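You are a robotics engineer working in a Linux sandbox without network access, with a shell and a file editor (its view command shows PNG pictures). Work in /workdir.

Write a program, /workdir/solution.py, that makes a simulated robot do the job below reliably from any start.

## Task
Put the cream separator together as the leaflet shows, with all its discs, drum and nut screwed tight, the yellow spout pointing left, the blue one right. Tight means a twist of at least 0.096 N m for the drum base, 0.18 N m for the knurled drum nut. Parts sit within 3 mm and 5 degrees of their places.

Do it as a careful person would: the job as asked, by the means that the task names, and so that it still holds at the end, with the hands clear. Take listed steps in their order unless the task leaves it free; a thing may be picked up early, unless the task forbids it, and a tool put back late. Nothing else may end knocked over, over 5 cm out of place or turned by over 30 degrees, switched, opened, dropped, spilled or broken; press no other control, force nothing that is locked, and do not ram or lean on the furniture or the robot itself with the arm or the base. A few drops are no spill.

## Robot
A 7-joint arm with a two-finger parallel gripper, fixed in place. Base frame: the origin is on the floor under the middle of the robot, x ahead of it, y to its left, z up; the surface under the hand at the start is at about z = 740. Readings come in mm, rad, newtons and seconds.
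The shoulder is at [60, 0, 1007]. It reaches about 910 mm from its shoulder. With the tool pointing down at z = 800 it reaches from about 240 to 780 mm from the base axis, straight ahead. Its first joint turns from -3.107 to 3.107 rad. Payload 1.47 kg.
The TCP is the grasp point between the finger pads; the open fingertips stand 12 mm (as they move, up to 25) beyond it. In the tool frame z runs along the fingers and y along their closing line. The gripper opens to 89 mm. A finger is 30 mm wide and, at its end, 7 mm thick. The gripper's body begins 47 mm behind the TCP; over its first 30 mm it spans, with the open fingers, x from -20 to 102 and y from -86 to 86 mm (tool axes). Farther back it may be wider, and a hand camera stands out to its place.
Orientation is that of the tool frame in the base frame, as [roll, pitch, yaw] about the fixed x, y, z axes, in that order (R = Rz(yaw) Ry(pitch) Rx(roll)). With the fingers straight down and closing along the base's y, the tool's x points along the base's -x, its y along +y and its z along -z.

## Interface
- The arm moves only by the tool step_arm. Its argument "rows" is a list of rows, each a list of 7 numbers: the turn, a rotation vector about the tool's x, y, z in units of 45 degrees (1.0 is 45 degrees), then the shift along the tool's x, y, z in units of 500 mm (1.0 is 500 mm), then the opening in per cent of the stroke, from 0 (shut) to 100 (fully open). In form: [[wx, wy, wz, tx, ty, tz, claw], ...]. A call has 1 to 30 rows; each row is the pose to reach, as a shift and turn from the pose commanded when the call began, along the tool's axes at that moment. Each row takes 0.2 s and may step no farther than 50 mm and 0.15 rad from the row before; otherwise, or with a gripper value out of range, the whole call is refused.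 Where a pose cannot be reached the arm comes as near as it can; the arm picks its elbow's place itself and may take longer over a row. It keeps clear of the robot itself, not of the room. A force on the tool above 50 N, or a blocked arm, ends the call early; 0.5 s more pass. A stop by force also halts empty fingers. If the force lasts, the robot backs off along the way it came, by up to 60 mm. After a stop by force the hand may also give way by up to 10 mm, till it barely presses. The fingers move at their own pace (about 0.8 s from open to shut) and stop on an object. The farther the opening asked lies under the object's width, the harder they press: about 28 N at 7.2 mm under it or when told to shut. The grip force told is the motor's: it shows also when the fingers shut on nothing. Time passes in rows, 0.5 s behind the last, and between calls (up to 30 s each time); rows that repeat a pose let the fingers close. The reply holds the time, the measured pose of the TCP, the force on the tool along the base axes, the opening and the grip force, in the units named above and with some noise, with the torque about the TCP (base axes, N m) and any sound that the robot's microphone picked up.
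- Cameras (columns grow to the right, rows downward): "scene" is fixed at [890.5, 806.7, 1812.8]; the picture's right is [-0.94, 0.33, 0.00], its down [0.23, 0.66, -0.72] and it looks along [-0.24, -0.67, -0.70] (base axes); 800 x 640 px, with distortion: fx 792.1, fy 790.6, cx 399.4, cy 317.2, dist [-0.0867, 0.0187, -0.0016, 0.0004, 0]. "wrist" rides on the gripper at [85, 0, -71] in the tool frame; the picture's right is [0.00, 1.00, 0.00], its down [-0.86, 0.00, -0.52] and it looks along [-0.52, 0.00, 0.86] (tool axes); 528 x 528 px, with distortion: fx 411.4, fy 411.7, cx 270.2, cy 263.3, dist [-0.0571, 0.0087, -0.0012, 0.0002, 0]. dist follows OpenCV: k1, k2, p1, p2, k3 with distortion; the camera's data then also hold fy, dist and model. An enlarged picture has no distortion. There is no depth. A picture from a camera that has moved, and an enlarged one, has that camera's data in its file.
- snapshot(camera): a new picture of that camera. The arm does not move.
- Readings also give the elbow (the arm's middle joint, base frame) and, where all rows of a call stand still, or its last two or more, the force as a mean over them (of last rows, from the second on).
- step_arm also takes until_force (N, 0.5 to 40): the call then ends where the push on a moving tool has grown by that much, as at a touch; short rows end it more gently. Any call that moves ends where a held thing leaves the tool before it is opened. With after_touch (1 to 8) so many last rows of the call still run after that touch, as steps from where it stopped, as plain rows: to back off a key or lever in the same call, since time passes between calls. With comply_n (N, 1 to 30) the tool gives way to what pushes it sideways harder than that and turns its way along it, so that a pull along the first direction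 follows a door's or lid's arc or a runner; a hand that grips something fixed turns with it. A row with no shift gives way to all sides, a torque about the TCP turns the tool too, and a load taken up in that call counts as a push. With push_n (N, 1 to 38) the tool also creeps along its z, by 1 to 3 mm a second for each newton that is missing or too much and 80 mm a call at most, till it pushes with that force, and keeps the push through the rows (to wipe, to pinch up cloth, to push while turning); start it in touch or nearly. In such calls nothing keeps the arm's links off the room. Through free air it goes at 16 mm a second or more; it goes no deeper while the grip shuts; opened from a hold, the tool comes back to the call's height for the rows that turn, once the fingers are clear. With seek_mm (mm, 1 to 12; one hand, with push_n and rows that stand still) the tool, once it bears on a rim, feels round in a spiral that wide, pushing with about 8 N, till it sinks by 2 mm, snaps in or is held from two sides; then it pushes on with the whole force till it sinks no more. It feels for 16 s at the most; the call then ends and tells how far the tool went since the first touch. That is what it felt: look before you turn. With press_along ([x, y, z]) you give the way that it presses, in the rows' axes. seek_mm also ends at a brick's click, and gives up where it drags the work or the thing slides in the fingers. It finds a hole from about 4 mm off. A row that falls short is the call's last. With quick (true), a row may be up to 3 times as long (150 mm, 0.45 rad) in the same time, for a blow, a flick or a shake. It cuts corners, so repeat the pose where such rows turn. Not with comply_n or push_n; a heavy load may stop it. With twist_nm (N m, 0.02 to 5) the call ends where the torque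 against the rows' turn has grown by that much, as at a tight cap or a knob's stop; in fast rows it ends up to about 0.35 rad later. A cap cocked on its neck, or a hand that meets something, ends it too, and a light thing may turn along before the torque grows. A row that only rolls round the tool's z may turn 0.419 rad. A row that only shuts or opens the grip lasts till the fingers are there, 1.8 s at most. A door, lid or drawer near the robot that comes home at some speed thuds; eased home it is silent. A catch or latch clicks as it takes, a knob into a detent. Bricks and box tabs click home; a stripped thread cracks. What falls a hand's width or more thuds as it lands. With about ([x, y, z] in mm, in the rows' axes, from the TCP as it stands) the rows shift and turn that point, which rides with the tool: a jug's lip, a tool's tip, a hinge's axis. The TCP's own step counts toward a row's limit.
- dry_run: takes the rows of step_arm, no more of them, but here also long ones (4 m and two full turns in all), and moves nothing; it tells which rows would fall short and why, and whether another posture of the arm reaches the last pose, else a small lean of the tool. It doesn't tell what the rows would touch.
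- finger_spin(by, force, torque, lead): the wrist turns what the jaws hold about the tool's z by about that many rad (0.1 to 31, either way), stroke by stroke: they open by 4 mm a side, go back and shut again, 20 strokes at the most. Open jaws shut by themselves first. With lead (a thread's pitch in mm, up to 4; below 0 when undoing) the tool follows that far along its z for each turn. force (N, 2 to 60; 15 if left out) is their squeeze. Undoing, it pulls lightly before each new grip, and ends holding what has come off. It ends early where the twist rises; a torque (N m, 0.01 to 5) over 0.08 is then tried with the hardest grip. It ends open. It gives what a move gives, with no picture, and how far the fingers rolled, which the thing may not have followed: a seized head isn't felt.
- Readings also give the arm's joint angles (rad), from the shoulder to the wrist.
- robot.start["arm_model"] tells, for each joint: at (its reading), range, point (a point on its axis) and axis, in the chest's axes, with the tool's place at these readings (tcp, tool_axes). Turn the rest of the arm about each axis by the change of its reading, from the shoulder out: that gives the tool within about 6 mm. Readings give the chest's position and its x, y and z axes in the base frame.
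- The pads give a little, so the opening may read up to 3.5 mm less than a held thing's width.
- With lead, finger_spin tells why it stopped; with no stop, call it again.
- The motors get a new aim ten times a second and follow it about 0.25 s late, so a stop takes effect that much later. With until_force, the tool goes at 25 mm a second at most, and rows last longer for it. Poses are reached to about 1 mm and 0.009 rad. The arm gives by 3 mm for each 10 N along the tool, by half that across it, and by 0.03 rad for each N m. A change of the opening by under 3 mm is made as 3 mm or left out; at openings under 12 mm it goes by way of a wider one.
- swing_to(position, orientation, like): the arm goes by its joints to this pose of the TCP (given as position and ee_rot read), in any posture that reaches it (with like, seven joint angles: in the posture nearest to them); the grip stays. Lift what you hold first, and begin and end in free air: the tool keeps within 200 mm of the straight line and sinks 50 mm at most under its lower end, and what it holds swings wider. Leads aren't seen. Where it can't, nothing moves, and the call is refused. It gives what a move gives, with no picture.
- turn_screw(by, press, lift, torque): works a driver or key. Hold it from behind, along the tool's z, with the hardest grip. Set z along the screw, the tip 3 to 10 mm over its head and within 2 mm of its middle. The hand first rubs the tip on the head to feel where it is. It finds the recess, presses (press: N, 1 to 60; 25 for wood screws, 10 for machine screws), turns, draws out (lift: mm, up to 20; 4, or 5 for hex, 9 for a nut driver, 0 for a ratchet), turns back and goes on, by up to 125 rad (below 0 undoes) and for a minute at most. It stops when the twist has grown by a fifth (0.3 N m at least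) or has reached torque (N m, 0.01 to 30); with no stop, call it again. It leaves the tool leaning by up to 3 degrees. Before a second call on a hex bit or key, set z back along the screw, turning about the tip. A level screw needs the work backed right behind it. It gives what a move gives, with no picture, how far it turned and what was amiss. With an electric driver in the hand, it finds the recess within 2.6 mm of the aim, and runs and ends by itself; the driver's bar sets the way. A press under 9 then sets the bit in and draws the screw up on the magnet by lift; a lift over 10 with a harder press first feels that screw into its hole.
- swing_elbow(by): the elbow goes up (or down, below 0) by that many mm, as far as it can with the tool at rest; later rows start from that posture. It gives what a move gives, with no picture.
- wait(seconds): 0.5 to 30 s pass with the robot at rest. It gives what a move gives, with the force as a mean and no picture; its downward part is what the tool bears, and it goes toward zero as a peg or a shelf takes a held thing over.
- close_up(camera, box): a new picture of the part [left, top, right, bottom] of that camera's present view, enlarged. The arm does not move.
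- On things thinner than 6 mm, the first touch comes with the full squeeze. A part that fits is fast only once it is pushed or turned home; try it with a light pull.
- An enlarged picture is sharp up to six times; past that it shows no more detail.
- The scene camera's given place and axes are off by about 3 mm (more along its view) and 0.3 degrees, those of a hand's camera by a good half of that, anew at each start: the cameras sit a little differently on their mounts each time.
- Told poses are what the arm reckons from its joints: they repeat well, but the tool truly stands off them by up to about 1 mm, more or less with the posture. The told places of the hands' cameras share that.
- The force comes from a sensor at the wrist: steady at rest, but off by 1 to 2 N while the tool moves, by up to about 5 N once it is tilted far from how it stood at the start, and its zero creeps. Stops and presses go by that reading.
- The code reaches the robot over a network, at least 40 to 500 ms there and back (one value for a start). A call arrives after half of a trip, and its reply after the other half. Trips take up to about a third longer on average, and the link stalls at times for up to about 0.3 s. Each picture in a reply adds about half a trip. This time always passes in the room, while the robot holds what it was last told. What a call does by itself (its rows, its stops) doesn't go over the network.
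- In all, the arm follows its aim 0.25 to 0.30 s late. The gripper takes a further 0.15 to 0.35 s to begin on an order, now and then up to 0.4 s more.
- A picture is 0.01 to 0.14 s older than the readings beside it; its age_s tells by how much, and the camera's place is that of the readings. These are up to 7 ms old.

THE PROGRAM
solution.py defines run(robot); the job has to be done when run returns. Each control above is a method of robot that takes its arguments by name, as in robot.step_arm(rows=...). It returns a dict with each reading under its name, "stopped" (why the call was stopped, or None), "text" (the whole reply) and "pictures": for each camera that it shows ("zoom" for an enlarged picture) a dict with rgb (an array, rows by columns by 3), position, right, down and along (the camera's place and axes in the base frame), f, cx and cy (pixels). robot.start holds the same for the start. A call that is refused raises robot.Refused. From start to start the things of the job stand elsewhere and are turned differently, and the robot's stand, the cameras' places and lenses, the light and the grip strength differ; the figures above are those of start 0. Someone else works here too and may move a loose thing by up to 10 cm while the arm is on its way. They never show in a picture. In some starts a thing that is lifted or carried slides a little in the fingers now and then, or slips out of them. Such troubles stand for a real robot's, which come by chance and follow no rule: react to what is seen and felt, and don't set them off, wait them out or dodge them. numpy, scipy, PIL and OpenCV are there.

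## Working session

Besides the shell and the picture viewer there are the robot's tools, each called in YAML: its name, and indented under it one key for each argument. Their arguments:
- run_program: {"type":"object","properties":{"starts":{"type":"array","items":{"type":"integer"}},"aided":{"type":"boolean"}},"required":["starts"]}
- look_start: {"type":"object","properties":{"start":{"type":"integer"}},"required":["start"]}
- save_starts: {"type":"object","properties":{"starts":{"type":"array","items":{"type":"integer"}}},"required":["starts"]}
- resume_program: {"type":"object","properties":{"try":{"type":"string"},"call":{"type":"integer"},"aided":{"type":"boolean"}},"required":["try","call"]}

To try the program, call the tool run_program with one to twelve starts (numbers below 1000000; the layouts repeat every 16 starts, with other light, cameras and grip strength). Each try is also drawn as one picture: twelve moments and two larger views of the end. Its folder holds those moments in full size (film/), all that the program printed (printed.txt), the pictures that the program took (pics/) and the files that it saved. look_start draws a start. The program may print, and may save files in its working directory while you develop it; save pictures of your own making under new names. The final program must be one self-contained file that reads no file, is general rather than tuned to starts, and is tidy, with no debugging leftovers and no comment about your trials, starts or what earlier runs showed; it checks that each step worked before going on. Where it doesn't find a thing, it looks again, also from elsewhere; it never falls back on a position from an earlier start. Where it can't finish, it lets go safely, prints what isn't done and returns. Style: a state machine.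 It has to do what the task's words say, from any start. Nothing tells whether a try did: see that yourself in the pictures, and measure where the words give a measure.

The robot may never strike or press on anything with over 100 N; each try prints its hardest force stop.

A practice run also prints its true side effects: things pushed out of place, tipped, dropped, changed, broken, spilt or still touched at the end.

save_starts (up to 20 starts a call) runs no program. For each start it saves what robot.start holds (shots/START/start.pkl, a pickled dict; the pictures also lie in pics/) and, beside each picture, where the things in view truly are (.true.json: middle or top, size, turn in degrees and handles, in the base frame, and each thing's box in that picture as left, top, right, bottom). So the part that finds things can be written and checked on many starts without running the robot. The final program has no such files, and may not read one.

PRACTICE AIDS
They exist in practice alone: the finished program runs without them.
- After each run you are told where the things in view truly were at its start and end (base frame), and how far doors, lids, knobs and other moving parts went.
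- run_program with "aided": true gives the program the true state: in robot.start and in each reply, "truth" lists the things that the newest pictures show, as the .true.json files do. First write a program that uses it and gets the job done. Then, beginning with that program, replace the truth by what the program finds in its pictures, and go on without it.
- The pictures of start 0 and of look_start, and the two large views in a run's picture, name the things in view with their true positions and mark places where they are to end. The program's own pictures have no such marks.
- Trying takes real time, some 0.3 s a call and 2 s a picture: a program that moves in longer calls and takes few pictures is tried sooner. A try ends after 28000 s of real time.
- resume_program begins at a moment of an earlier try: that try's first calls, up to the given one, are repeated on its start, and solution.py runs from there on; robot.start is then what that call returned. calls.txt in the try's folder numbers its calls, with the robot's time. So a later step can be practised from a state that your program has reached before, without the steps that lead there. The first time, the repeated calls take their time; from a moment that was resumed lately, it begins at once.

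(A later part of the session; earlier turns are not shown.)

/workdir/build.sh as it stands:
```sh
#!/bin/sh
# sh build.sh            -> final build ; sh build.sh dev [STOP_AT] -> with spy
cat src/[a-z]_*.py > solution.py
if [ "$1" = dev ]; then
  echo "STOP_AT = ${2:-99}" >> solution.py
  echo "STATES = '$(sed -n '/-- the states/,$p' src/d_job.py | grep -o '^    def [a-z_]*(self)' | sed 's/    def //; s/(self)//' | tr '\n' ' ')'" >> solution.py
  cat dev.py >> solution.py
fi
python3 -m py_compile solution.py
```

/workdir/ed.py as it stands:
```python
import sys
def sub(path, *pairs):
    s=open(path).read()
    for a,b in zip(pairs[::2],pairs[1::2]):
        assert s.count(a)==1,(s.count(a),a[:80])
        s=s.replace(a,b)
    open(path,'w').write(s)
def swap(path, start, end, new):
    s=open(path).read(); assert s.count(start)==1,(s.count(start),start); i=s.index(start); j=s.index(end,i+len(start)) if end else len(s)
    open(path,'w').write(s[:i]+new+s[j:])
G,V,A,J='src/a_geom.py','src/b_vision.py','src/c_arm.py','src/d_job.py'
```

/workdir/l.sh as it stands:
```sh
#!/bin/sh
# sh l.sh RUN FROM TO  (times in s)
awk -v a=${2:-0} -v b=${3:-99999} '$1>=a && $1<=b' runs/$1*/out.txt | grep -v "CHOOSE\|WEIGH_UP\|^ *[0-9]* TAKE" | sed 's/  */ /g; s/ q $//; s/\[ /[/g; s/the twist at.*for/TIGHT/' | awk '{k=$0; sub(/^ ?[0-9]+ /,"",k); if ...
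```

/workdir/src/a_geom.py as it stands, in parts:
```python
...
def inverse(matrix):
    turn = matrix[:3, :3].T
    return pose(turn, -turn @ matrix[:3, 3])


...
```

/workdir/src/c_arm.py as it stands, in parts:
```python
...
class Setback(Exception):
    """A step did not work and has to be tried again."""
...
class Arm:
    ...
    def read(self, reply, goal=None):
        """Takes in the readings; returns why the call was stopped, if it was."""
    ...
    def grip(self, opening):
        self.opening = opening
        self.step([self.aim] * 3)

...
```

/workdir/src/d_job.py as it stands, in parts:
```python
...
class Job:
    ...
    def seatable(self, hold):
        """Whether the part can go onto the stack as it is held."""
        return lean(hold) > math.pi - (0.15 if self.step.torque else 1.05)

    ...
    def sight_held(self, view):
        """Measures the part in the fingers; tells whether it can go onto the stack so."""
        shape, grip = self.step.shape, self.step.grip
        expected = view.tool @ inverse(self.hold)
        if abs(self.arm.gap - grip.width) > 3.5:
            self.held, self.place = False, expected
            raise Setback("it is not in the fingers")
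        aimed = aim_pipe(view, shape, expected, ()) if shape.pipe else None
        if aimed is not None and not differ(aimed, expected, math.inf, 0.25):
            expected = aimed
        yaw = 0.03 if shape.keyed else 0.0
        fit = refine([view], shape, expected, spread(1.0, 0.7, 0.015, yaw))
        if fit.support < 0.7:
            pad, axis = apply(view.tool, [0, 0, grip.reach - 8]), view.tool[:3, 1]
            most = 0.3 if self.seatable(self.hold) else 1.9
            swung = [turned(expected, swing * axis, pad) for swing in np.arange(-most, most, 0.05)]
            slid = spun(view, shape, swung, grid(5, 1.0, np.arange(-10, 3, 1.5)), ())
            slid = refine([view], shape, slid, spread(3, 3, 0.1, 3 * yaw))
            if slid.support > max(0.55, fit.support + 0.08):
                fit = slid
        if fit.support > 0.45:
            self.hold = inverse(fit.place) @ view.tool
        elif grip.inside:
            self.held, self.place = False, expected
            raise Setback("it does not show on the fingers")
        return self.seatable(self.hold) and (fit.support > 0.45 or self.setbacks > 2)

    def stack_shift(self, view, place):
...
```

```bash
cd /workdir && for f in runs/02[5-9]_*/out.txt runs/030_*/out.txt; do awk -v f=$f '/WEIGH_UP|PUT_ON/{s=$2; p=$3" "$4} /^ *[0-9]+ [A-Z_]+ /&&!/WEIGH_UP|PUT_ON/{s=""} s!="" && p=="steel disc" && /fit #/ && $4=="disc" {print f, s, $0}' $f; done | sed 's/  */ /g; s/runs.//; s/.out.txt//' > /tmp/heldfits.txt; wc -l /tmp/heldfits.txt; awk '{print substr($7,1,4)}' /tmp/heldfits.txt | sort | uniq -c; awk '{s=substr($7,2)+0; if (s<0.72) print}' /tmp/heldfits.txt | cut -c1-150 | head -50
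```

```text
399 /tmp/heldfits.txt
      1 s0.1
      1 s0.3
      9 s0.4
     35 s0.5
    134 s0.6
    128 s0.7
     91 s0.8
025_start16 PUT_ON 550 fit #285 disc s0.67 v0.25 d[-0.1 -0. -0. ] lean 0.4 rot 0.6 true [-0.2 0.3 -0.1] tilt 0
025_start16 PUT_ON 550 fit #285 disc s0.62 v0.41 d[-1.4 -5.3 4.3] lean 13.6 rot 13.6 true [ 0.3 2.9 -4.1] tilt 0
025_start17 WEIGH_UP 403 fit #202 disc s0.59 v0.23 d[0.5 0.8 0.1] lean 0.2 rot 0.2 true [-0.9 0.3 -0.1] tilt 0
025_start17 WEIGH_UP 403 fit #202 disc s0.63 v0.24 d[0.7 0.9 0.2] lean 0.2 rot 0.3 true [-1. 0.2 -0.2] tilt 0
025_start17 WEIGH_UP 450 fit #233 disc s0.69 v0.25 d[ 0.6 1.1 -0. ] lean 0.3 rot 0.3 true [-0.2 -0.2 0.2] tilt 0
025_start17 WEIGH_UP 450 fit #233 disc s0.69 v0.25 d[ 0.6 1.1 -0. ] lean 0.3 rot 0.3 true [-0.2 -0.2 0.2] tilt 0
025_start17 WEIGH_UP 636 fit #346 disc s0.63 v0.26 d[0.6 0.6 0.1] lean 0.1 rot 0.3 true [-0.1 -0.3 0.3] tilt 0
025_start17 WEIGH_UP 636 fit #346 disc s0.62 v0.26 d[0.6 0.7 0.1] lean 0.3 rot 0.4 true [-0.1 -0.3 0.3] tilt 0
025_start17 WEIGH_UP 685 fit #377 disc s0.66 v0.25 d[ 1.3 0.5 -0.4] lean 0.4 rot 0.4 true [-0.7 -0. 0.1] tilt 0
025_start17 WEIGH_UP 685 fit #377 disc s0.67 v0.26 d[ 1.4 0.6 -0.4] lean 0.4 rot 0.3 true [-0.7 -0.1 0.2] tilt 0
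025_start17 WEIGH_UP 736 fit #409 disc s0.67 v0.26 d[-1. -0.7 0.3] lean 0.2 rot 0.2 true [ 1.1 -0.6 0.6] tilt 0
025_start17 WEIGH_UP 736 fit #409 disc s0.67 v0.26 d[-1. -0.7 0.5] lean 0.4 rot 0.4 true [ 1.2 -0.5 0.4] tilt 0
025_start17 WEIGH_UP 786 fit #440 disc s0.66 v0.25 d[0.1 0.2 0.2] lean 0.3 rot 0.3 true [-0. -0.1 0.8] tilt 0
025_start17 WEIGH_UP 786 fit #440 disc s0.68 v0.25 d[0.1 0.2 0.3] lean 0.5 rot 0.4 true [-0.1 -0.2 0.7] tilt 0
025_start20 WEIGH_UP 401 fit #177 disc s0.67 v0.29 d[ 0.5 -0.1 0.1] lean 0.6 rot 0.5 true [-0. 0.6 1.5] tilt 0
025_start20 WEIGH_UP 401 fit #177 disc s0.67 v0.29 d[ 0.5 -0.1 0.2] lean 0.7 rot 0.5 true [-0. 0.7 1.5] tilt 0
025_start20 PUT_ON 408 fit #181 disc s0.58 v0.28 d[-0.1 -0. -0.1] lean 0.3 rot 0.2 true [0.9 0.7 1.7] tilt 0
025_start20 PUT_ON 408 fit #181 disc s0.49 v0.41 d[ 2.7 -3.4 2.4] lean 11.2 rot 11.2 true [-0.3 2.3 -0.5] tilt 0
025_start20 WEIGH_UP 499 fit #228 disc s0.60 v0.26 d[-0.3 0.1 0.1] lean 0.2 rot 0.1 true [ 1.8 -0.8 1. ] tilt 0
025_start20 WEIGH_UP 499 fit #228 disc s0.52 v0.21 d[ 0.7 -2.7 1.5] lean 7.8 rot 7.7 true [ 1.3 0.5 -0.2] tilt 0
025_start20 PUT_ON 507 fit #232 disc s0.70 v0.26 d[ 0.1 -0.1 -0.3] lean 0.3 rot 0.4 true [ 0.4 -1.3 1.5] tilt 0
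025_start20 WEIGH_UP 591 fit #276 disc s0.67 v0.28 d[ 0.5 -0.3 -0.3] lean 0.2 rot 0.2 true [-0.3 1.3 1.1] tilt 0
025_start20 WEIGH_UP 591 fit #276 disc s0.67 v0.28 d[ 0.5 -0.3 -0.3] lean 0.2 rot 0.1 true [-0.3 1.3 1.1] tilt 0
025_start20 PUT_ON 599 fit #280 disc s0.59 v0.28 d[-0.1 -0.1 -0.2] lean 0.2 rot 0.4 true [0.3 0.5 0.9] tilt 0
025_start20 PUT_ON 599 fit #280 disc s0.39 v0.46 d[ 8.3 -9.2 1.6] lean 11.5 rot 11.4 true [-6.4 8.1 -0.7] tilt 0
025_start20 WEIGH_UP 646 fit #308 disc s0.54 v0.26 d[-0.1 -0.4 -0. ] lean 0.1 rot 0.1 true [ 0.4 -1.1 0.5] tilt 0
025_start20 WEIGH_UP 646 fit #308 disc s0.53 v0.18 d[-0.3 -6.4 5.2] lean 16.2 rot 16.2 true [ 0.5 1.7 -4.3] tilt 0
025_start20 PUT_ON 654 fit #312 disc s0.64 v0.25 d[ 0.3 -0.2 -0.3] lean 0.4 rot 0.3 true [ 0.5 -1.1 1. ] tilt 0
025_start20 PUT_ON 654 fit #312 disc s0.66 v0.16 d[ -5.6 -10.2 -9.1] lean 17.3 rot 17.3 true [ 4.6 6. 10.4] tilt 0
025_start20 WEIGH_UP 703 fit #340 disc s0.70 v0.28 d[0.6 0. 0.3] lean 0.3 rot 0.2 true [-0.7 0.8 0.2] tilt 0
025_start20 PUT_ON 712 fit #344 disc s0.59 v0.27 d[-0. -0. 0.] lean 0.7 rot 0.4 true [0.2 0.6 0.9] tilt 0
025_start20 PUT_ON 712 fit #344 disc s0.49 v0.16 d[-5.4 6.2 -8.6] lean 10.3 rot 10.0 true [ 4.2 -4.3 9.7] tilt 0
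025_start20 WEIGH_UP 760 fit #372 disc s0.57 v0.26 d[0.3 0.2 0. ] lean 0.3 rot 0.3 true [ 0.7 -1.3 0.8] tilt 0
025_start20 WEIGH_UP 760 fit #372 disc s0.56 v0.19 d[ 0.1 -4.5 3.3] lean 12.5 rot 12.5 true [ 0.8 0.8 -2.1] tilt 0
025_start20 PUT_ON 768 fit #376 disc s0.67 v0.26 d[ 0.1 -0.2 -0.1] lean 0.5 rot 0.5 true [ 0.7 -1.8 1. ] tilt 1
025_start20 PUT_ON 768 fit #376 disc s0.51 v0.38 d[0.7 2.6 1.6] lean 6.7 rot 6.7 true [ 0.6 -3.2 -0.6] tilt 1
025_start20 WEIGH_UP 817 fit #404 disc s0.67 v0.27 d[ 0.2 0.1 -0.2] lean 0.2 rot 0.3 true [-0.4 0.2 0.2] tilt 0
025_start20 WEIGH_UP 817 fit #404 disc s0.67 v0.27 d[ 0.2 0.1 -0.2] lean 0.3 rot 0.3 true [-0.4 0.2 0.3] tilt 0
025_start20 PUT_ON 826 fit #408 disc s0.56 v0.27 d[ 0. 0. -0.2] lean 0.3 rot 0.4 true [-0.2 0.4 1. ] tilt 0
025_start20 PUT_ON 826 fit #408 disc s0.45 v0.46 d[ 9.6 -7.6 3. ] lean 14.0 rot 14.1 true [-7.2 6.7 -1.8] tilt 0
025_start21 WEIGH_UP 343 fit #177 disc s0.67 v0.27 d[0.5 0.8 0.5] lean 0.5 rot 0.5 true [-1.1 -0.9 0.5] tilt 0
025_start21 WEIGH_UP 343 fit #177 disc s0.62 v0.24 d[ 0.1 0.4 -0. ] lean 0.4 rot 0.4 true [-0.9 -0.6 1.1] tilt 0
025_start21 WEIGH_UP 392 fit #211 disc s0.67 v0.24 d[ 0.1 1. -0.2] lean 0.2 rot 0.4 true [-0.4 0.2 0.9] tilt 0
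025_start21 WEIGH_UP 392 fit #211 disc s0.67 v0.24 d[ 0.1 1. -0.3] lean 0.4 rot 0.5 true [-0.4 0.2 0.9] tilt 0
025_start21 WEIGH_UP 513 fit #292 disc s0.70 v0.26 d[ 0.2 0.2 -0.2] lean 0.1 rot 0.1 true [-0.6 -1.2 -0.6] tilt 0
025_start21 WEIGH_UP 513 fit #292 disc s0.70 v0.26 d[ 0.2 0.2 -0.2] lean 0.1 rot 0.1 true [-0.6 -1.2 -0.5] tilt 0
025_start24 WEIGH_UP 680 fit #349 disc s0.63 v0.27 d[-0.2 -0.1 0. ] lean 0.6 rot 0.6 true [-0.4 0.9 1.1] tilt 0
025_start24 WEIGH_UP 680 fit #349 disc s0.64 v0.26 d[-0.2 -0.1 -0. ] lean 0.7 rot 0.7 true [-0.4 0.9 1.1] tilt 0
025_start24 PUT_ON 686 fit #353 disc s0.70 v0.25 d[-0. 0. -0.4] lean 0.4 rot 0.4 true [0.1 0.7 0.4] tilt 0
025_start24 PUT_ON 686 fit #353 disc s0.67 v0.21 d[-2.1 4.5 2.8] lean 13.6 rot 13.4 true [ 0.9 -1.4 -2.4] tilt 0
```

```bash
cd /workdir && python3 - <<'E'
import re
rows=[l.split() for l in open('/tmp/heldfits.txt')]
L=open('/tmp/heldfits.txt').read().split('\n')
prev=None
for l in L:
    if not l: continue
    w=l.split(); key=(w[0],w[4]); s=float(w[6][1:])
    if prev and prev[0]==key:
        if s>max(0.55,prev[1]+0.08) or prev[1]<0.52: print(prev[2][:130]);print(l[:130]);print()
    prev=(key,s,l)
E
```

```text
025_start24 PUT_ON 872 fit #478 disc s0.46 v0.28 d[-0.3 0.2 0.1] lean 0.4 rot 0.3 true [0.2 0. 0.3] tilt 0
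025_start24 PUT_ON 872 fit #478 disc s0.52 v0.33 d[-0.5 2.2 0.8] lean 4.8 rot 4.7 true [ 0.3 -1. -0.4] tilt 0

030_start45 WEIGH_UP 671 fit #403 disc s0.19 v0.21 d[0. 1.2 0. ] lean 0.9 rot 1.0 true [ -1.5 -1. -29.5] tilt 0
030_start45 WEIGH_UP 671 fit #403 disc s0.59 v0.19 d[-4.9 0.5 -9.7] lean 8.2 rot 8.3 true [ 2. 0.2 -19.6] tilt 0

030_start45 PUT_ON 678 fit #407 disc s0.62 v0.18 d[-1. -0.3 -1.5] lean 1.2 rot 0.9 true [ 1.2 0.7 -87.3] tilt 0
030_start45 PUT_ON 678 fit #407 disc s0.72 v0.19 d[-0.4 -1.7 -7.7] lean 1.1 rot 1.2 true [ 0.8 1.6 -81.1] tilt 0
```

```bash
cd /workdir && python3 - <<'E'
from ed import *
sub(J,'''        if fit.support < 0.7:
            pad, axis =''','''        if grip.inside and fit.support < 0.35:
            self.held, self.place = False, expected
            raise Setback("it does not show on the fingers")
        if not grip.inside and fit.support < 0.7:
            pad, axis =''',
'''        if fit.support > 0.45:
            self.hold = inverse(fit.place) @ view.tool
        elif grip.inside:
            self.held, self.place = False, expected
            raise Setback("it does not show on the fingers")
        return self.seatable(self.hold) and (fit.support > 0.45 or self.setbacks > 2)
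''','''        measured = grip.inside or fit.support > 0.45
        if measured:
            self.hold = inverse(fit.place) @ view.tool
        return self.seatable(self.hold) and (measured or self.setbacks > 2)
''')
E
sed -n '/def sight_held/,/def stack_shift/p' src/d_job.py; sh build.sh dev
```

```text
    def sight_held(self, view):
        """Measures the part in the fingers; tells whether it can go onto the stack so."""
        shape, grip = self.step.shape, self.step.grip
        expected = view.tool @ inverse(self.hold)
        if abs(self.arm.gap - grip.width) > 3.5:
            self.held, self.place = False, expected
            raise Setback("it is not in the fingers")
        aimed = aim_pipe(view, shape, expected, ()) if shape.pipe else None
        if aimed is not None and not differ(aimed, expected, math.inf, 0.25):
            expected = aimed
        yaw = 0.03 if shape.keyed else 0.0
        fit = refine([view], shape, expected, spread(1.0, 0.7, 0.015, yaw))
        if grip.inside and fit.support < 0.35:
            self.held, self.place = False, expected
            raise Setback("it does not show on the fingers")
        if not grip.inside and fit.support < 0.7:
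            pad, axis = apply(view.tool, [0, 0, grip.reach - 8]), view.tool[:3, 1]
            most = 0.3 if self.seatable(self.hold) else 1.9
            swung = [turned(expected, swing * axis, pad) for swing in np.arange(-most, most, 0.05)]
            slid = spun(view, shape, swung, grid(5, 1.0, np.arange(-10, 3, 1.5)), ())
            slid = refine([view], shape, slid, spread(3, 3, 0.1, 3 * yaw))
            if slid.support > max(0.55, fit.support + 0.08):
                fit = slid
        measured = grip.inside or fit.support > 0.45
        if measured:
            self.hold = inverse(fit.place) @ view.tool
        return self.seatable(self.hold) and (measured or self.setbacks > 2)

    def stack_shift(self, view, place):
```

run_program:
  starts: [47,48,49,50,51,52,53,54,55,56,57,58]
  aided: true

```text
start 47: the program ran to its end; ended at 1414 s after 727 calls; force stops 0; side effects: none; picture: runs/031_start47/film.png
truly, at the start (base frame, mm): rubber ring middle [344.0, -172.0, 751.0], turned -88.0 degrees; disc cone middle [519.0, 112.0, 773.0], turned -89.0 degrees; separator disc middle [305.0, 208.0, 752.0], turned -154.0 degrees; separator disc middle [275.0, 325.0, 752.0], turned 134.0 degrees; separator disc middle [327.0, 447.0, 752.0], turned -18.0 degrees; separator disc middle [446.0, 217.0, 752.0], turned -12.0 degrees; separator disc middle [371.0, 333.0, 752.0], turned -99.0 degrees; separator disc middle [533.0, 466.0, 752.0], turned -147.0 degrees; separator disc middle [542.0, 203.0, 752.0], turned 74.0 degrees; brass disc middle [588.0, 361.0, 758.0], turned -122.0 degrees; drum cover middle [334.0, -59.0, 778.0], turned 22.0 degrees; milk spout middle [488.0, -228.0, 764.0], turned -82.0 degrees; cream spout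 middle [679.0, -229.0, 760.0], turned -94.0 degrees; float chamber middle [434.0, -461.0, 767.0], turned 97.0 degrees; float middle [257.0, -301.0, 754.0], turned -140.0 degrees; separator bowl middle [797.0, 229.0, 791.0], turned 49.0 degrees
truly, at the end (base frame, mm): milk spout middle [500.0, -51.0, 869.0], turned -90.0 degrees; cream spout middle [499.0, 30.0, 907.0], turned 90.0 degrees; float chamber middle [499.0, -11.0, 948.0], turned 143.0 degrees; separator bowl middle [498.0, -11.0, 1019.0], turned 4.0 degrees; milk tap middle [499.0, -11.0, 1036.0], turned -45.0 degrees
The separator is put together.

start 48: the program ran to its end; ended at 1286 s after 759 calls; force stops 0; side effects: none; picture: runs/031_start48/film.png
truly, at the start (base frame, mm): rubber ring middle [193.0, -267.0, 752.0], turned -135.0 degrees; disc cone middle [331.0, -177.0, 773.0], turned -128.0 degrees; separator disc middle [456.0, 42.0, 752.0], turned -145.0 degrees; separator disc middle [536.0, 87.0, 752.0], turned -138.0 degrees; separator disc middle [670.0, 223.0, 752.0], turned -102.0 degrees; separator disc middle [485.0, -184.0, 752.0], turned -97.0 degrees; separator disc middle [687.0, 18.0, 752.0], turned -36.0 degrees; separator disc middle [814.0, 75.0, 752.0], turned -81.0 degrees; separator disc middle [557.0, -59.0, 752.0], turned 8.0 degrees; brass disc middle [829.0, -69.0, 758.0], turned -132.0 degrees; drum cover middle [547.0, -385.0, 778.0], turned 102.0 degrees; milk spout middle [246.0, -440.0, 764.0], turned -139.0 degrees; cream spout middle [407.0, -558.0, 760.0], turned -148.0 degrees; float chamber middle [-7.0, -539.0, 767.0], turned -7.0 degrees; float middle [51.0, -396.0, 754.0], turned -148.0 degrees; separator bowl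 middle [785.0, -238.0, 791.0], turned 44.0 degrees
truly, at the end (base frame, mm): milk spout middle [388.0, -317.0, 869.0], turned -135.0 degrees; cream spout middle [446.0, -260.0, 907.0], turned 44.0 degrees; float chamber middle [418.0, -287.0, 948.0], turned 51.0 degrees; separator bowl middle [417.0, -287.0, 1019.0], turned 44.0 degrees; milk tap middle [417.0, -286.0, 1036.0], turned -90.0 degrees
disc cone: it is no longer where it was seen
The separator is put together.

start 49: the program ran to its end; ended at 1349 s after 709 calls; force stops 0; side effects: none; picture: runs/031_start49/film.png
truly, at the start (base frame, mm): rubber ring middle [434.0, -336.0, 742.0], turned -125.0 degrees; disc cone middle [411.0, -51.0, 773.0], turned -145.0 degrees; separator disc middle [404.0, 158.0, 752.0], turned 126.0 degrees; separator disc middle [394.0, 264.0, 752.0], turned 68.0 degrees; separator disc middle [425.0, 408.0, 752.0], turned -179.0 degrees; separator disc middle [537.0, 161.0, 752.0], turned -92.0 degrees; separator disc middle [533.0, 268.0, 752.0], turned -76.0 degrees; separator disc middle [553.0, 412.0, 752.0], turned 146.0 degrees; separator disc middle [521.0, 33.0, 752.0], turned -115.0 degrees; brass disc middle [632.0, 220.0, 758.0], turned -173.0 degrees; drum cover middle [452.0, -154.0, 778.0], turned -92.0 degrees; milk spout middle [596.0, -335.0, 764.0], turned -100.0 degrees; cream spout middle [775.0, -336.0, 760.0], turned -96.0 degrees; float chamber middle [393.0, -581.0, 767.0], turned 108.0 degrees; float middle [539.0, -625.0, 754.0], turned 88.0 degrees; separator bowl middle [728.0, 60.0, 791.0], turned 1.0 degrees
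truly, at the end (base frame, mm): milk spout middle [598.0, -150.0, 869.0], turned -90.0 degrees; cream spout middle [599.0, -71.0, 907.0], turned 90.0 degrees; float chamber middle [598.0, -111.0, 948.0], turned 153.0 degrees; separator bowl middle [598.0, -110.0, 1019.0], turned -11.0 degrees; milk tap middle [599.0, -110.0, 1036.0], turned -60.0 degrees
The separator is put together.

start 50: the program ran to its end; ended at 1461 s after 754 calls; force stops 0; side effects: none; picture: runs/031_start50/film.png
truly, at the start (base frame, mm): rubber ring middle [425.0, -114.0, 752.0], turned -95.0 degrees; disc cone middle [546.0, 159.0, 773.0], turned -58.0 degrees; separator disc middle [422.0, 307.0, 752.0], turned 21.0 degrees; separator disc middle [428.0, 416.0, 752.0], turned -15.0 degrees; separator disc middle [405.0, 533.0, 752.0], turned 69.0 degrees; separator disc middle [516.0, 319.0, 752.0], turned -82.0 degrees; separator disc middle [556.0, 439.0, 752.0], turned -112.0 degrees; separator disc middle [595.0, 590.0, 752.0], turned 59.0 degrees; separator disc middle [640.0, 193.0, 752.0], turned 1.0 degrees; brass disc middle [657.0, 379.0, 758.0], turned -161.0 degrees; drum cover middle [426.0, -13.0, 778.0], turned 13.0 degrees; milk spout middle [588.0, -163.0, 764.0], turned -95.0 degrees; cream spout middle [768.0, -204.0, 760.0], turned -95.0 degrees; float chamber middle [459.0, -462.0, 767.0], turned -170.0 degrees; float middle [432.0, -321.0, 754.0], turned -108.0 degrees; separator bowl middle [844.0, 309.0, 791.0], turned -171.0 degrees
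truly, at the end (base frame, mm): milk spout middle [599.0, 0.0, 869.0], turned -90.0 degrees; cream spout middle [599.0, 80.0, 907.0], turned 90.0 degrees; float chamber middle [599.0, 40.0, 948.0], turned -125.0 degrees; separator bowl middle [599.0, 40.0, 1019.0], turned -125.0 degrees; milk tap middle [599.0, 40.0, 1036.0], turned -60.0 degrees
float: it is no longer where it was seen
The separator is put together.

start 51: the program ran to its end; ended at 1637 s after 885 calls; force stops 0; side effects: none; picture: runs/031_start51/film.png
truly, at the start (base frame, mm): rubber ring middle [390.0, -117.0, 752.0], turned -90.0 degrees; disc cone middle [380.0, 132.0, 773.0], turned 163.0 degrees; separator disc middle [333.0, 317.0, 752.0], turned 163.0 degrees; separator disc middle [332.0, 402.0, 752.0], turned 91.0 degrees; separator disc middle [376.0, 507.0, 752.0], turned 18.0 degrees; separator disc middle [499.0, 167.0, 752.0], turned -121.0 degrees; separator disc middle [435.0, 306.0, 752.0], turned 37.0 degrees; separator disc middle [500.0, 500.0, 752.0], turned 17.0 degrees; separator disc middle [553.0, 267.0, 752.0], turned -97.0 degrees; brass disc middle [540.0, 384.0, 758.0], turned -93.0 degrees; drum cover middle [688.0, 80.0, 778.0], turned 163.0 degrees; milk spout middle [536.0, -246.0, 764.0], turned -87.0 degrees; cream spout middle [707.0, -234.0, 760.0], turned -92.0 degrees; float chamber middle [440.0, -473.0, 767.0], turned -163.0 degrees; float middle [357.0, -299.0, 754.0], turned -100.0 degrees; separator bowl middle [753.0, 320.0, 791.0], turned 43.0 degrees
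truly, at the end (base frame, mm): milk spout middle [548.0, -1.0, 869.0], turned -90.0 degrees; cream spout middle [549.0, 79.0, 907.0], turned 90.0 degrees; float chamber middle [548.0, 40.0, 948.0], turned -118.0 degrees; separator bowl middle [548.0, 40.0, 1019.0], turned 14.0 degrees; milk tap middle [549.0, 40.0, 1036.0], turned -60.0 degrees
drum base: stopped in row 6: the held thing left the tool; the commanded pose is now the measured one
drum base: it is not in the fingers
drum base: stopped in row 6: the held thing left the tool; the commanded pose is now the measured one
drum base: it is not in the fingers
rubber ring: the arm fell short of its aim
steel disc: it is no longer where it was seen
drum cover: stopped in row 6: the held thing left the tool; the commanded pose is now the measured one
drum cover: it is not in the fingers
The separator is put together.

start 52: the program ran to its end; ended at 1541 s after 736 calls; force stops 0; side effects: none; picture: runs/031_start52/film.png
truly, at the start (base frame, mm): rubber ring middle [398.0, -85.0, 748.0], turned -107.0 degrees; disc cone middle [460.0, 228.0, 773.0], turned -121.0 degrees; separator disc middle [341.0, 343.0, 752.0], turned -87.0 degrees; separator disc middle [375.0, 485.0, 752.0], turned 67.0 degrees; separator disc middle [339.0, 630.0, 752.0], turned 55.0 degrees; separator disc middle [468.0, 349.0, 752.0], turned -99.0 degrees; separator disc middle [506.0, 444.0, 752.0], turned 41.0 degrees; separator disc middle [560.0, 593.0, 752.0], turned 117.0 degrees; separator disc middle [596.0, 320.0, 752.0], turned -102.0 degrees; brass disc middle [617.0, 495.0, 758.0], turned 80.0 degrees; drum cover middle [368.0, 72.0, 778.0], turned -42.0 degrees; milk spout middle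 [547.0, -159.0, 764.0], turned -90.0 degrees; cream spout middle [717.0, -184.0, 760.0], turned 102.0 degrees; float chamber middle [421.0, -389.0, 767.0], turned 145.0 degrees; float middle [332.0, -230.0, 754.0], turned -88.0 degrees; separator bowl middle [713.0, 146.0, 791.0], turned -97.0 degrees
truly, at the end (base frame, mm): milk spout middle [549.0, 50.0, 869.0], turned -90.0 degrees; cream spout middle [549.0, 130.0, 907.0], turned 90.0 degrees; float chamber middle [548.0, 90.0, 948.0], turned -155.0 degrees; separator bowl middle [548.0, 91.0, 1019.0], turned -99.0 degrees; milk tap middle [548.0, 91.0, 1036.0], turned -45.0 degrees
steel disc: it does not sit in its place
The separator is put together.

start 53: the program ran to its end; ended at 1392 s after 723 calls; force stops 0; side effects: none; picture: runs/031_start53/film.png
truly, at the start (base frame, mm): rubber ring middle [298.0, -161.0, 748.0], turned -104.0 degrees; disc cone middle [339.0, -1.0, 773.0], turned 112.0 degrees; separator disc middle [286.0, 237.0, 752.0], turned -96.0 degrees; separator disc middle [286.0, 365.0, 752.0], turned 80.0 degrees; separator disc middle [353.0, 508.0, 752.0], turned 173.0 degrees; separator disc middle [429.0, 278.0, 752.0], turned -115.0 degrees; separator disc middle [385.0, 379.0, 752.0], turned -131.0 degrees; separator disc middle [519.0, 472.0, 752.0], turned -125.0 degrees; separator disc middle [542.0, 251.0, 752.0], turned 124.0 degrees; brass disc middle [533.0, 361.0, 758.0], turned -104.0 degrees; drum cover middle [501.0, 143.0, 778.0], turned -92.0 degrees; milk spout middle [483.0, -239.0, 764.0], turned -79.0 degrees; cream spout middle [650.0, -235.0, 760.0], turned -89.0 degrees; float chamber middle [420.0, -453.0,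 767.0], turned -179.0 degrees; float middle [298.0, -374.0, 754.0], turned 174.0 degrees; separator bowl middle [746.0, 253.0, 791.0], turned 65.0 degrees
truly, at the end (base frame, mm): milk spout middle [499.0, -50.0, 869.0], turned -90.0 degrees; cream spout middle [499.0, 30.0, 907.0], turned 90.0 degrees; float chamber middle [499.0, -11.0, 948.0], turned -134.0 degrees; separator bowl middle [499.0, -11.0, 1019.0], turned 35.0 degrees; milk tap middle [499.0, -11.0, 1036.0], turned -45.0 degrees
steel disc: it is no longer where it was seen
The separator is put together.

start 54: the program ran to its end; ended at 1357 s after 771 calls; force stops 0; side effects: none; picture: runs/031_start54/film.png
truly, at the start (base frame, mm): rubber ring middle [341.0, -168.0, 752.0], turned -91.0 degrees; disc cone middle [283.0, 39.0, 773.0], turned -101.0 degrees; separator disc middle [314.0, 157.0, 752.0], turned -51.0 degrees; separator disc middle [303.0, 288.0, 752.0], turned -11.0 degrees; separator disc middle [306.0, 389.0, 752.0], turned -80.0 degrees; separator disc middle [418.0, 257.0, 752.0], turned -82.0 degrees; separator disc middle [417.0, 351.0, 752.0], turned 26.0 degrees; separator disc middle [467.0, 464.0, 752.0], turned -122.0 degrees; separator disc middle [596.0, 131.0, 752.0], turned -116.0 degrees; brass disc middle [553.0, 357.0, 758.0], turned 28.0 degrees; drum cover middle [326.0, -71.0, 778.0], turned -84.0 degrees; milk spout middle [473.0, -223.0, 764.0], turned -95.0 degrees; cream spout middle [653.0, -319.0, 760.0], turned -94.0 degrees; float chamber middle [425.0, -459.0, 767.0], turned -154.0 degrees; float middle [265.0, -427.0, 754.0], turned 150.0 degrees; separator bowl middle [794.0, 174.0, 791.0], turned -144.0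 degrees
truly, at the end (base frame, mm): milk spout middle [499.0, -51.0, 869.0], turned -90.0 degrees; cream spout middle [499.0, 29.0, 907.0], turned 90.0 degrees; float chamber middle [498.0, -11.0, 948.0], turned -110.0 degrees; separator bowl middle [498.0, -11.0, 1019.0], turned -176.0 degrees; milk tap middle [499.0, -12.0, 1036.0], turned -58.0 degrees
rubber ring: stopped in row 6: the held thing left the tool; the commanded pose is now the measured one
rubber ring: it is not in the fingers
The separator is put together.

start 55: the program ran to its end; ended at 1399 s after 703 calls; force stops 0; side effects: none; picture: runs/031_start55/film.png
truly, at the start (base frame, mm): rubber ring middle [370.0, -116.0, 752.0], turned -92.0 degrees; disc cone middle [378.0, 90.0, 773.0], turned -90.0 degrees; separator disc middle [343.0, 268.0, 752.0], turned -88.0 degrees; separator disc middle [325.0, 370.0, 752.0], turned 23.0 degrees; separator disc middle [349.0, 502.0, 752.0], turned -95.0 degrees; separator disc middle [455.0, 284.0, 752.0], turned -87.0 degrees; separator disc middle [442.0, 414.0, 752.0], turned 165.0 degrees; separator disc middle [605.0, 580.0, 752.0], turned 34.0 degrees; separator disc middle [563.0, 182.0, 752.0], turned -163.0 degrees; brass disc middle [557.0, 403.0, 758.0], turned 167.0 degrees; drum cover middle [353.0, -5.0, 778.0], turned 153.0 degrees; milk spout middle [529.0, -179.0, 764.0], turned -108.0 degrees; cream spout middle [729.0, -121.0, 760.0], turned 101.0 degrees; float chamber middle [361.0, -508.0, 767.0], turned 86.0 degrees; float middle [393.0, -351.0, 754.0], turned -86.0 degrees; separator bowl middle [762.0, 289.0, 791.0], turned 73.0 degrees
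truly, at the end (base frame, mm): milk spout middle [549.0, 0.0, 869.0], turned -90.0 degrees; cream spout middle [549.0, 81.0, 907.0], turned 90.0 degrees; float chamber middle [548.0, 41.0, 948.0], turned 146.0 degrees; separator bowl middle [548.0, 41.0, 1019.0], turned 72.0 degrees; milk tap middle [548.0, 41.0, 1036.0], turned -60.0 degrees
The separator is put together.

start 56: the program ran to its end; ended at 1546 s after 835 calls; force stops 0; side effects: none; picture: runs/031_start56/film.png
truly, at the start (base frame, mm): rubber ring middle [376.0, -73.0, 752.0], turned -92.0 degrees; disc cone middle [369.0, 250.0, 773.0], turned 3.0 degrees; separator disc middle [369.0, 356.0, 752.0], turned -90.0 degrees; separator disc middle [346.0, 486.0, 752.0], turned -128.0 degrees; separator disc middle [343.0, 634.0, 752.0], turned -126.0 degrees; separator disc middle [452.0, 323.0, 752.0], turned -82.0 degrees; separator disc middle [451.0, 419.0, 752.0], turned -95.0 degrees; separator disc middle [478.0, 577.0, 752.0], turned 27.0 degrees; separator disc middle [581.0, 338.0, 752.0], turned -71.0 degrees; brass disc middle [648.0, 468.0, 758.0], turned 56.0 degrees; drum cover middle [357.0, 38.0, 778.0], turned -27.0 degrees; milk spout middle [524.0, -172.0, 764.0], turned -89.0 degrees; cream spout middle [709.0, -137.0, 760.0], turned -104.0 degrees; float chamber middle [423.0, -422.0, 767.0], turned 167.0 degrees; float middle [400.0, -242.0, 754.0], turned -177.0 degrees; separator bowl middle [742.0, 300.0, 791.0], turned -92.0 degrees
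truly, at the end (base frame, mm): milk spout middle [550.0, 50.0, 869.0], turned -90.0 degrees; cream spout middle [549.0, 130.0, 907.0], turned 90.0 degrees; float chamber middle [550.0, 89.0, 948.0], turned -132.0 degrees; separator bowl middle [550.0, 88.0, 1019.0], turned -120.0 degrees; milk tap middle [550.0, 88.0, 1036.0], turned -45.0 degrees
steel disc: it is no longer where it was seen
brass disc: stopped in row 5: the held thing left the tool; the commanded pose is now the measured one
brass disc: it is not in the fingers
brass disc: stopped in row 6: the held thing left the tool; the commanded pose is now the measured one
brass disc: it is not in the fingers
The separator is put together.

start 57: the program ran to its end; ended at 1661 s after 781 calls; force stops 0; side effects: none; picture: runs/031_start57/film.png
truly, at the start (base frame, mm): rubber ring middle [349.0, -159.0, 748.0], turned -101.0 degrees; disc cone middle [624.0, 106.0, 773.0], turned -84.0 degrees; separator disc middle [411.0, 243.0, 752.0], turned -90.0 degrees; separator disc middle [347.0, 335.0, 752.0], turned -84.0 degrees; separator disc middle [348.0, 458.0, 752.0], turned 45.0 degrees; separator disc middle [530.0, 246.0, 752.0], turned -174.0 degrees; separator disc middle [460.0, 334.0, 752.0], turned -100.0 degrees; separator disc middle [516.0, 430.0, 752.0], turned -170.0 degrees; separator disc middle [622.0, 210.0, 752.0], turned -9.0 degrees; brass disc middle [637.0, 333.0, 758.0], turned 97.0 degrees; drum cover middle [387.0, -48.0, 778.0], turned 64.0 degrees; milk spout middle [537.0, -282.0, 764.0], turned -87.0 degrees; cream spout middle [709.0, -265.0, 760.0], turned -96.0 degrees; float chamber middle [444.0, -513.0, 767.0], turned 49.0 degrees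; float middle [411.0, -364.0, 754.0], turned 66.0 degrees; separator bowl middle [845.0, 210.0, 791.0], turned 92.0 degrees
truly, at the end (base frame, mm): milk spout middle [549.0, -50.0, 869.0], turned -90.0 degrees; cream spout middle [549.0, 30.0, 907.0], turned 90.0 degrees; float chamber middle [549.0, -10.0, 948.0], turned 109.0 degrees; separator bowl middle [548.0, -10.0, 1019.0], turned 123.0 degrees; milk tap middle [548.0, -9.0, 1036.0], turned -46.0 degrees
steel disc: it does not sit in its place
steel disc: it is no longer where it was seen
The separator is put together.

start 58: the program ran to its end; ended at 1485 s after 770 calls; force stops 0; side effects: none; picture: runs/031_start58/film.png
truly, at the start (base frame, mm): rubber ring middle [341.0, -223.0, 752.0], turned -85.0 degrees; disc cone middle [505.0, 113.0, 773.0], turned 88.0 degrees; separator disc middle [371.0, 115.0, 752.0], turned -98.0 degrees; separator disc middle [312.0, 249.0, 752.0], turned 63.0 degrees; separator disc middle [357.0, 381.0, 752.0], turned -90.0 degrees; separator disc middle [408.0, 198.0, 752.0], turned -90.0 degrees; separator disc middle [505.0, 326.0, 752.0], turned 166.0 degrees; separator disc middle [321.0, 493.0, 752.0], turned 73.0 degrees; separator disc middle [501.0, 213.0, 752.0], turned -4.0 degrees; brass disc middle [601.0, 324.0, 758.0], turned 135.0 degrees; drum cover middle [303.0, -117.0, 778.0], turned -84.0 degrees; milk spout middle [477.0, -322.0, 764.0], turned -90.0 degrees; cream spout middle [676.0, -167.0, 760.0], turned 88.0 degrees; float chamber middle [420.0, -610.0, 767.0], turned -12.0 degrees; float middle [321.0, -407.0, 754.0], turned -89.0 degrees; separator bowl middle [665.0, 74.0, 791.0], turned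 -95.0 degrees
truly, at the end (base frame, mm): milk spout middle [498.0, -101.0, 869.0], turned -90.0 degrees; cream spout middle [499.0, -22.0, 907.0], turned 91.0 degrees; float chamber middle [499.0, -62.0, 948.0], turned 34.0 degrees; separator bowl middle [499.0, -63.0, 1019.0], turned -107.0 degrees; milk tap middle [500.0, -63.0, 1036.0], turned -60.0 degrees
blue spout: it does not sit in its place
The separator is put together.
```

```bash
cd /workdir; grep -n "fell short" runs/031_start51/out.txt; t=$(grep "fell short" runs/031_start51/out.txt | awk '{print $1}'); sh l.sh 031_start51 $((t-40)) $((t+45)) 150; echo; t=$(grep "CHECK blue" runs/031_start58/out.txt | head -1 | awk '{print $1}'); sh l.sh 031_start58 $((t-45)) $((t+110)) 150
```

```text
147:  474 !! Setback the arm fell short of its aim
 435 CHECK drum base #214
 440 fit #218 housing s0.92 v0.84 d[-0.2 -0.1 -89.7] lean 0.0 rot 0.0 
 440 fit #218 housing s0.92 v0.84 d[-0.2 -0.1 -89.8] lean 0.0 rot 0.0 
 440 stack shift [-0.2 -0.1 0.2]
 440 fit #218 base s0.85 v1.00 d[-0.5 -0.1 0.3] lean 0.0 rot 0.0 
 440 fit #218 base s0.85 v1.00 d[-0.3 -0.1 0.6] lean 0.1 rot 0.1 
 440 APPROACH rubber ring #218
 440 plan r 378 swivel -1.04 tilt 0.77
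 448 fit #223 ring s0.65 v1.00 d[-1.3 0. 3. ] lean 3.0 rot 5.5 true [0.1 -0.4 1.2] tilt 0
 448 fit #223 ring s0.85 v1.00 d[-1.6 -0.2 3.8] lean 0.5 rot 3.0 true [0.2 -0.2 0.4] tilt 0
 454 fit #227 ring s0.90 v0.69 d[0.5 -0.3 0.1] lean 0.7 rot 0.3 true [-0.3 0.1 0.2] tilt 0
 454 fit #227 ring s0.90 v0.69 d[0.5 -0.3 0.2] lean 0.6 rot 0.2 true [-0.3 0.1 0.2] tilt 0
 457 lower free z 10.1 F [0. 0.4 0.7]
 458 fit #231 ring s0.90 v0.69 d[0.3 -0. -0.3] lean 0.6 rot 0.1 true [-0.6 0.1 0.5] tilt 0
 461 grip (0.0,) 4.4
 464 fit #235 ring s0.84 v0.54 d[0.7 -1.2 1.5] lean 1.3 rot 1.1 true [-0.3 0.1 0.2] tilt 2
 464 PUT_ON rubber ring #235
 474 OUT OF REACH [-0.574, 0.991, 0.756, 0.969, -3.026, -1.658, 1.223]
 474 !! Setback the arm fell short of its aim
 474 RECOVER rubber ring #238 q [-0.6 1. 0.8 1. -3. -1.7 1.2]
 475 OUT OF REACH [-0.599, 0.981, 0.819, 0.981, -3.061, -1.656, 1.255]
 477 fit #241 ring s0.83 v0.54 d[-0.4 0.3 -0.4] lean 0.6 rot 0.3 true [0.2 0. -0.4] tilt 1
 477 PUT_ON rubber ring #241
 482 fit #245 ring s0.82 v0.54 d[0.1 0.1 -0.3] lean 0.2 rot 0.1 true [0.6 -0.8 -0.3] tilt 1
 482 fit #245 housing s0.93 v0.43 d[-0. 0.9 -0. ] lean 0.0 rot 0.0 
 482 fit #245 housing s0.92 v0.43 d[-0. -0.1 -0. ] lean 0.0 rot 0.0 
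 482 stack shift [-0. 0.9 -0. ]
 489 lower free z 119.7 F [-0.2 0.5 0.8]
 493 lower TOUCH z 106.6 F [0. 0.7 1.6]
 495 grip (14,) 14.1
 497 PRESS rubber ring #252
 506 swing [0.086, -0.555, -0.002, 2.025, -0.009, 0.988, 0.009]
 511 fit #259 housing s0.94 v0.50 d[0.4 1. -0.2] lean 0.0 rot 0.0 
 511 fit #259 housing s0.94 v0.50 d[-0.1 0. -0.2] lean 0.0 rot 0.0 
 511 stack shift [0.4 1. -0.2]
 517 lower free z 108.5 F [0. 0.7 0.9]
 519 lower free z 99.1 F [-1.5 0.5 5.3]

 1116 fit #537 housing s0.84 v0.64 d[0.2 0.3 -177.9] lean 0.0 rot 0.0 
 1116 stack shift [0.2 0.3 0.3]
 1116 fit #537 nut s0.95 v1.00 d[0.3 0.1 0.4] lean 0.1 rot 0.1 
 1116 fit #537 nut s0.96 v1.00 d[0.9 0.1 0.9] lean 0.7 rot 0.7 
 1116 APPROACH blue spout #537
 1116 plan r 497 swivel -0.07 tilt -0.00
 1123 fit #542 spout s0.90 v0.92 d[-1.8 0.8 1.1] lean 0.2 rot 1.2 
 1123 fit #542 spout s0.96 v0.93 d[-1.8 0.8 1.1] lean 0.2 rot 0.1 
 1128 fit #546 spout s0.89 v0.64 d[-0.6 0. -0.2] lean 0.1 rot 0.1 
 1128 fit #546 spout s0.90 v0.64 d[-0.6 0. -0.2] lean 0.1 rot 0.1 
 1132 lower free z -0.2 F [0.8 0.1 0.5]
 1133 fit #550 spout s0.88 v0.41 d[-0.3 0.3 -0.6] lean 0.2 rot 0.1 
 1135 grip (0.0,) 5.2
 1139 fit #554 spout s0.87 v0.40 d[-1.2 0.3 -1.1] lean 0.5 rot 0.4 
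 1139 PUT_ON blue spout #554
 1145 fit #558 spout s0.86 v0.40 d[-0. -0.2 0. ] lean 0.1 rot 0.2 
 1145 fit #558 housing s0.69 v0.46 d[-0.3 -0.3 0.4] lean 0.0 rot 0.0 
 1145 fit #558 housing s0.67 v0.46 d[0.1 0.2 0.4] lean 0.0 rot 0.0 
 1145 stack shift [-0.4 -0.3 0.4]
 1152 lower free z 117.3 F [0.7 0. 0.1]
 1156 lower TOUCH z 106.7 F [0.7 0.1 1.2]
 1158 grip (14,) 14.0
 1160 CHECK blue spout #565
 1165 fit #569 housing s0.81 v0.37 d[0.4 0.1 -104.6] lean 0.0 rot 90.0 
 1165 stack shift [0.4 0.1 0.7]
 1165 fit #569 spout s0.93 v0.88 d[1.1 -0.4 0.1] lean 0.1 rot 3.8 
 1165 fit #569 spout s0.94 v0.88 d[0.6 -0.4 -0.3] lean 0.3 rot 3.8 
 1172 fit #573 housing s0.91 v0.36 d[0.3 -0.2 -104.4] lean 0.0 rot 90.0 
 1172 fit #573 housing s0.91 v0.36 d[0.3 -0.1 -104.4] lean 0.0 rot 90.0 
 1172 stack shift [0.3 -0.1 0.9]
 1181 fit #578 housing s0.95 v0.37 d[-0.2 0.3 -104.2] lean 0.0 rot 90.0 
 1181 stack shift [-0.2 0.3 1.1]
 1181 fit #578 spout s0.93 v0.90 d[0.8 0.3 0.3] lean 0.4 rot 3.6 
 1181 fit #578 spout s0.87 v0.90 d[0.8 -0.2 0.1] lean 0.0 rot 3.7 
 1181 APPROACH blue spout #578
 1181 plan r 507 swivel -1.63 tilt 0.24
 1193 fit #584 spout s0.96 v0.84 d[0.2 -0.7 1.1] lean 0.5 rot 0.6 
 1198 fit #588 spout s0.91 v0.51 d[-0.2 -0.1 -1.1] lean 0.1 rot 0.5 
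 1202 lower free z 105.5 F [1. 0.1 0.9]
 1203 fit #592 spout s0.89 v0.40 d[-0.1 -0.1 -1.5] lean 0.2 rot 0.5 
 1205 grip (0.0,) 5.2
 1208 fit #596 spout s0.52 v0.40 d[0.5 2.3 -0.9] lean 1.7 rot 3.1 
 1208 fit #596 spout s0.90 v0.40 d[0.3 -1. -1.2] lean 2.2 rot 3.8 
 1208 PUT_ON blue spout #596
 1214 fit #600 spout s0.84 v0.40 d[-0. -0. -0.2] lean 0.2 rot 0.0 
 1214 fit #600 housing s0.69 v0.56 d[0. -0.8 0.2] lean 0.0 rot 0.0 
 1214 fit #600 housing s0.70 v0.56 d[-0. 0.2 0.3] lean 0.0 rot 0.0 
 1214 stack shift [-0. -0.8 0.3]
 1220 lower free z 117.1 F [0.9 -0.2 0.1]
 1223 lower free z 103.9 F [2.1 -0.3 3.5]
 1225 grip (14,) 14.0
 1227 CHECK blue spout #606
 1234 fit #610 housing s0.81 v0.37 d[0.2 -0.1 -104.1] lean 0.0 rot 90.0 
 1234 stack shift [0.2 -0.1 1.2]
 1234 fit #610 spout s0.93 v0.89 d[0.6 -0.7 0.2] lean 0.1 rot 0.4 
 1234 fit #610 spout s0.93 v0.89 d[0.2 -0.6 -0.3] lean 0.2 rot 0.3 
 1234 APPROACH yellow spout #610
 1234 plan r 655 swivel 0.12 tilt 0.00
 1241 fit #615 spout s0.97 v0.96 d[-1.8 0.2 0.7] lean 0.2 rot 0.1 
 1246 fit #619 spout s0.89 v0.61 d[-0.8 -0.5 -0.3] lean 0.1 rot 0.1 
 1250 lower free z -0.5 F [0.8 0.5 0.7]
 1251 fit #623 spout s0.90 v0.41 d[-0.4 0.4 -0.7] lean 0.0 rot 0.1 
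 1254 grip (0.0,) 4.4
 1257 fit #627 spout s0.85 v0.35 d[-1.4 -0.8 -0.9] lean 0.2 rot 0.3 
 1257 PUT_ON yellow spout #627
 1263 fit #631 spout s0.86 v0.36 d[-0.3 0. -0.4] lean 0.2 rot 0.3 
 1263 fit #631 spout s0.89 v0.35 d[0. -0.9 0.2] lean 0.0 rot 0.0 true [-0.1 -39.9 -0.1] tilt 0
 1263 fit #631 spout s0.89 v0.35 d[0. 0. 0.3] lean 0.0 rot 0.0 true [-0.1 -39.9 -0.2] tilt 0
 1263 stack shift [0. -0.9 0.2]
 1268 lower free z 158.6 F [0.8 0.3 0. ]
```

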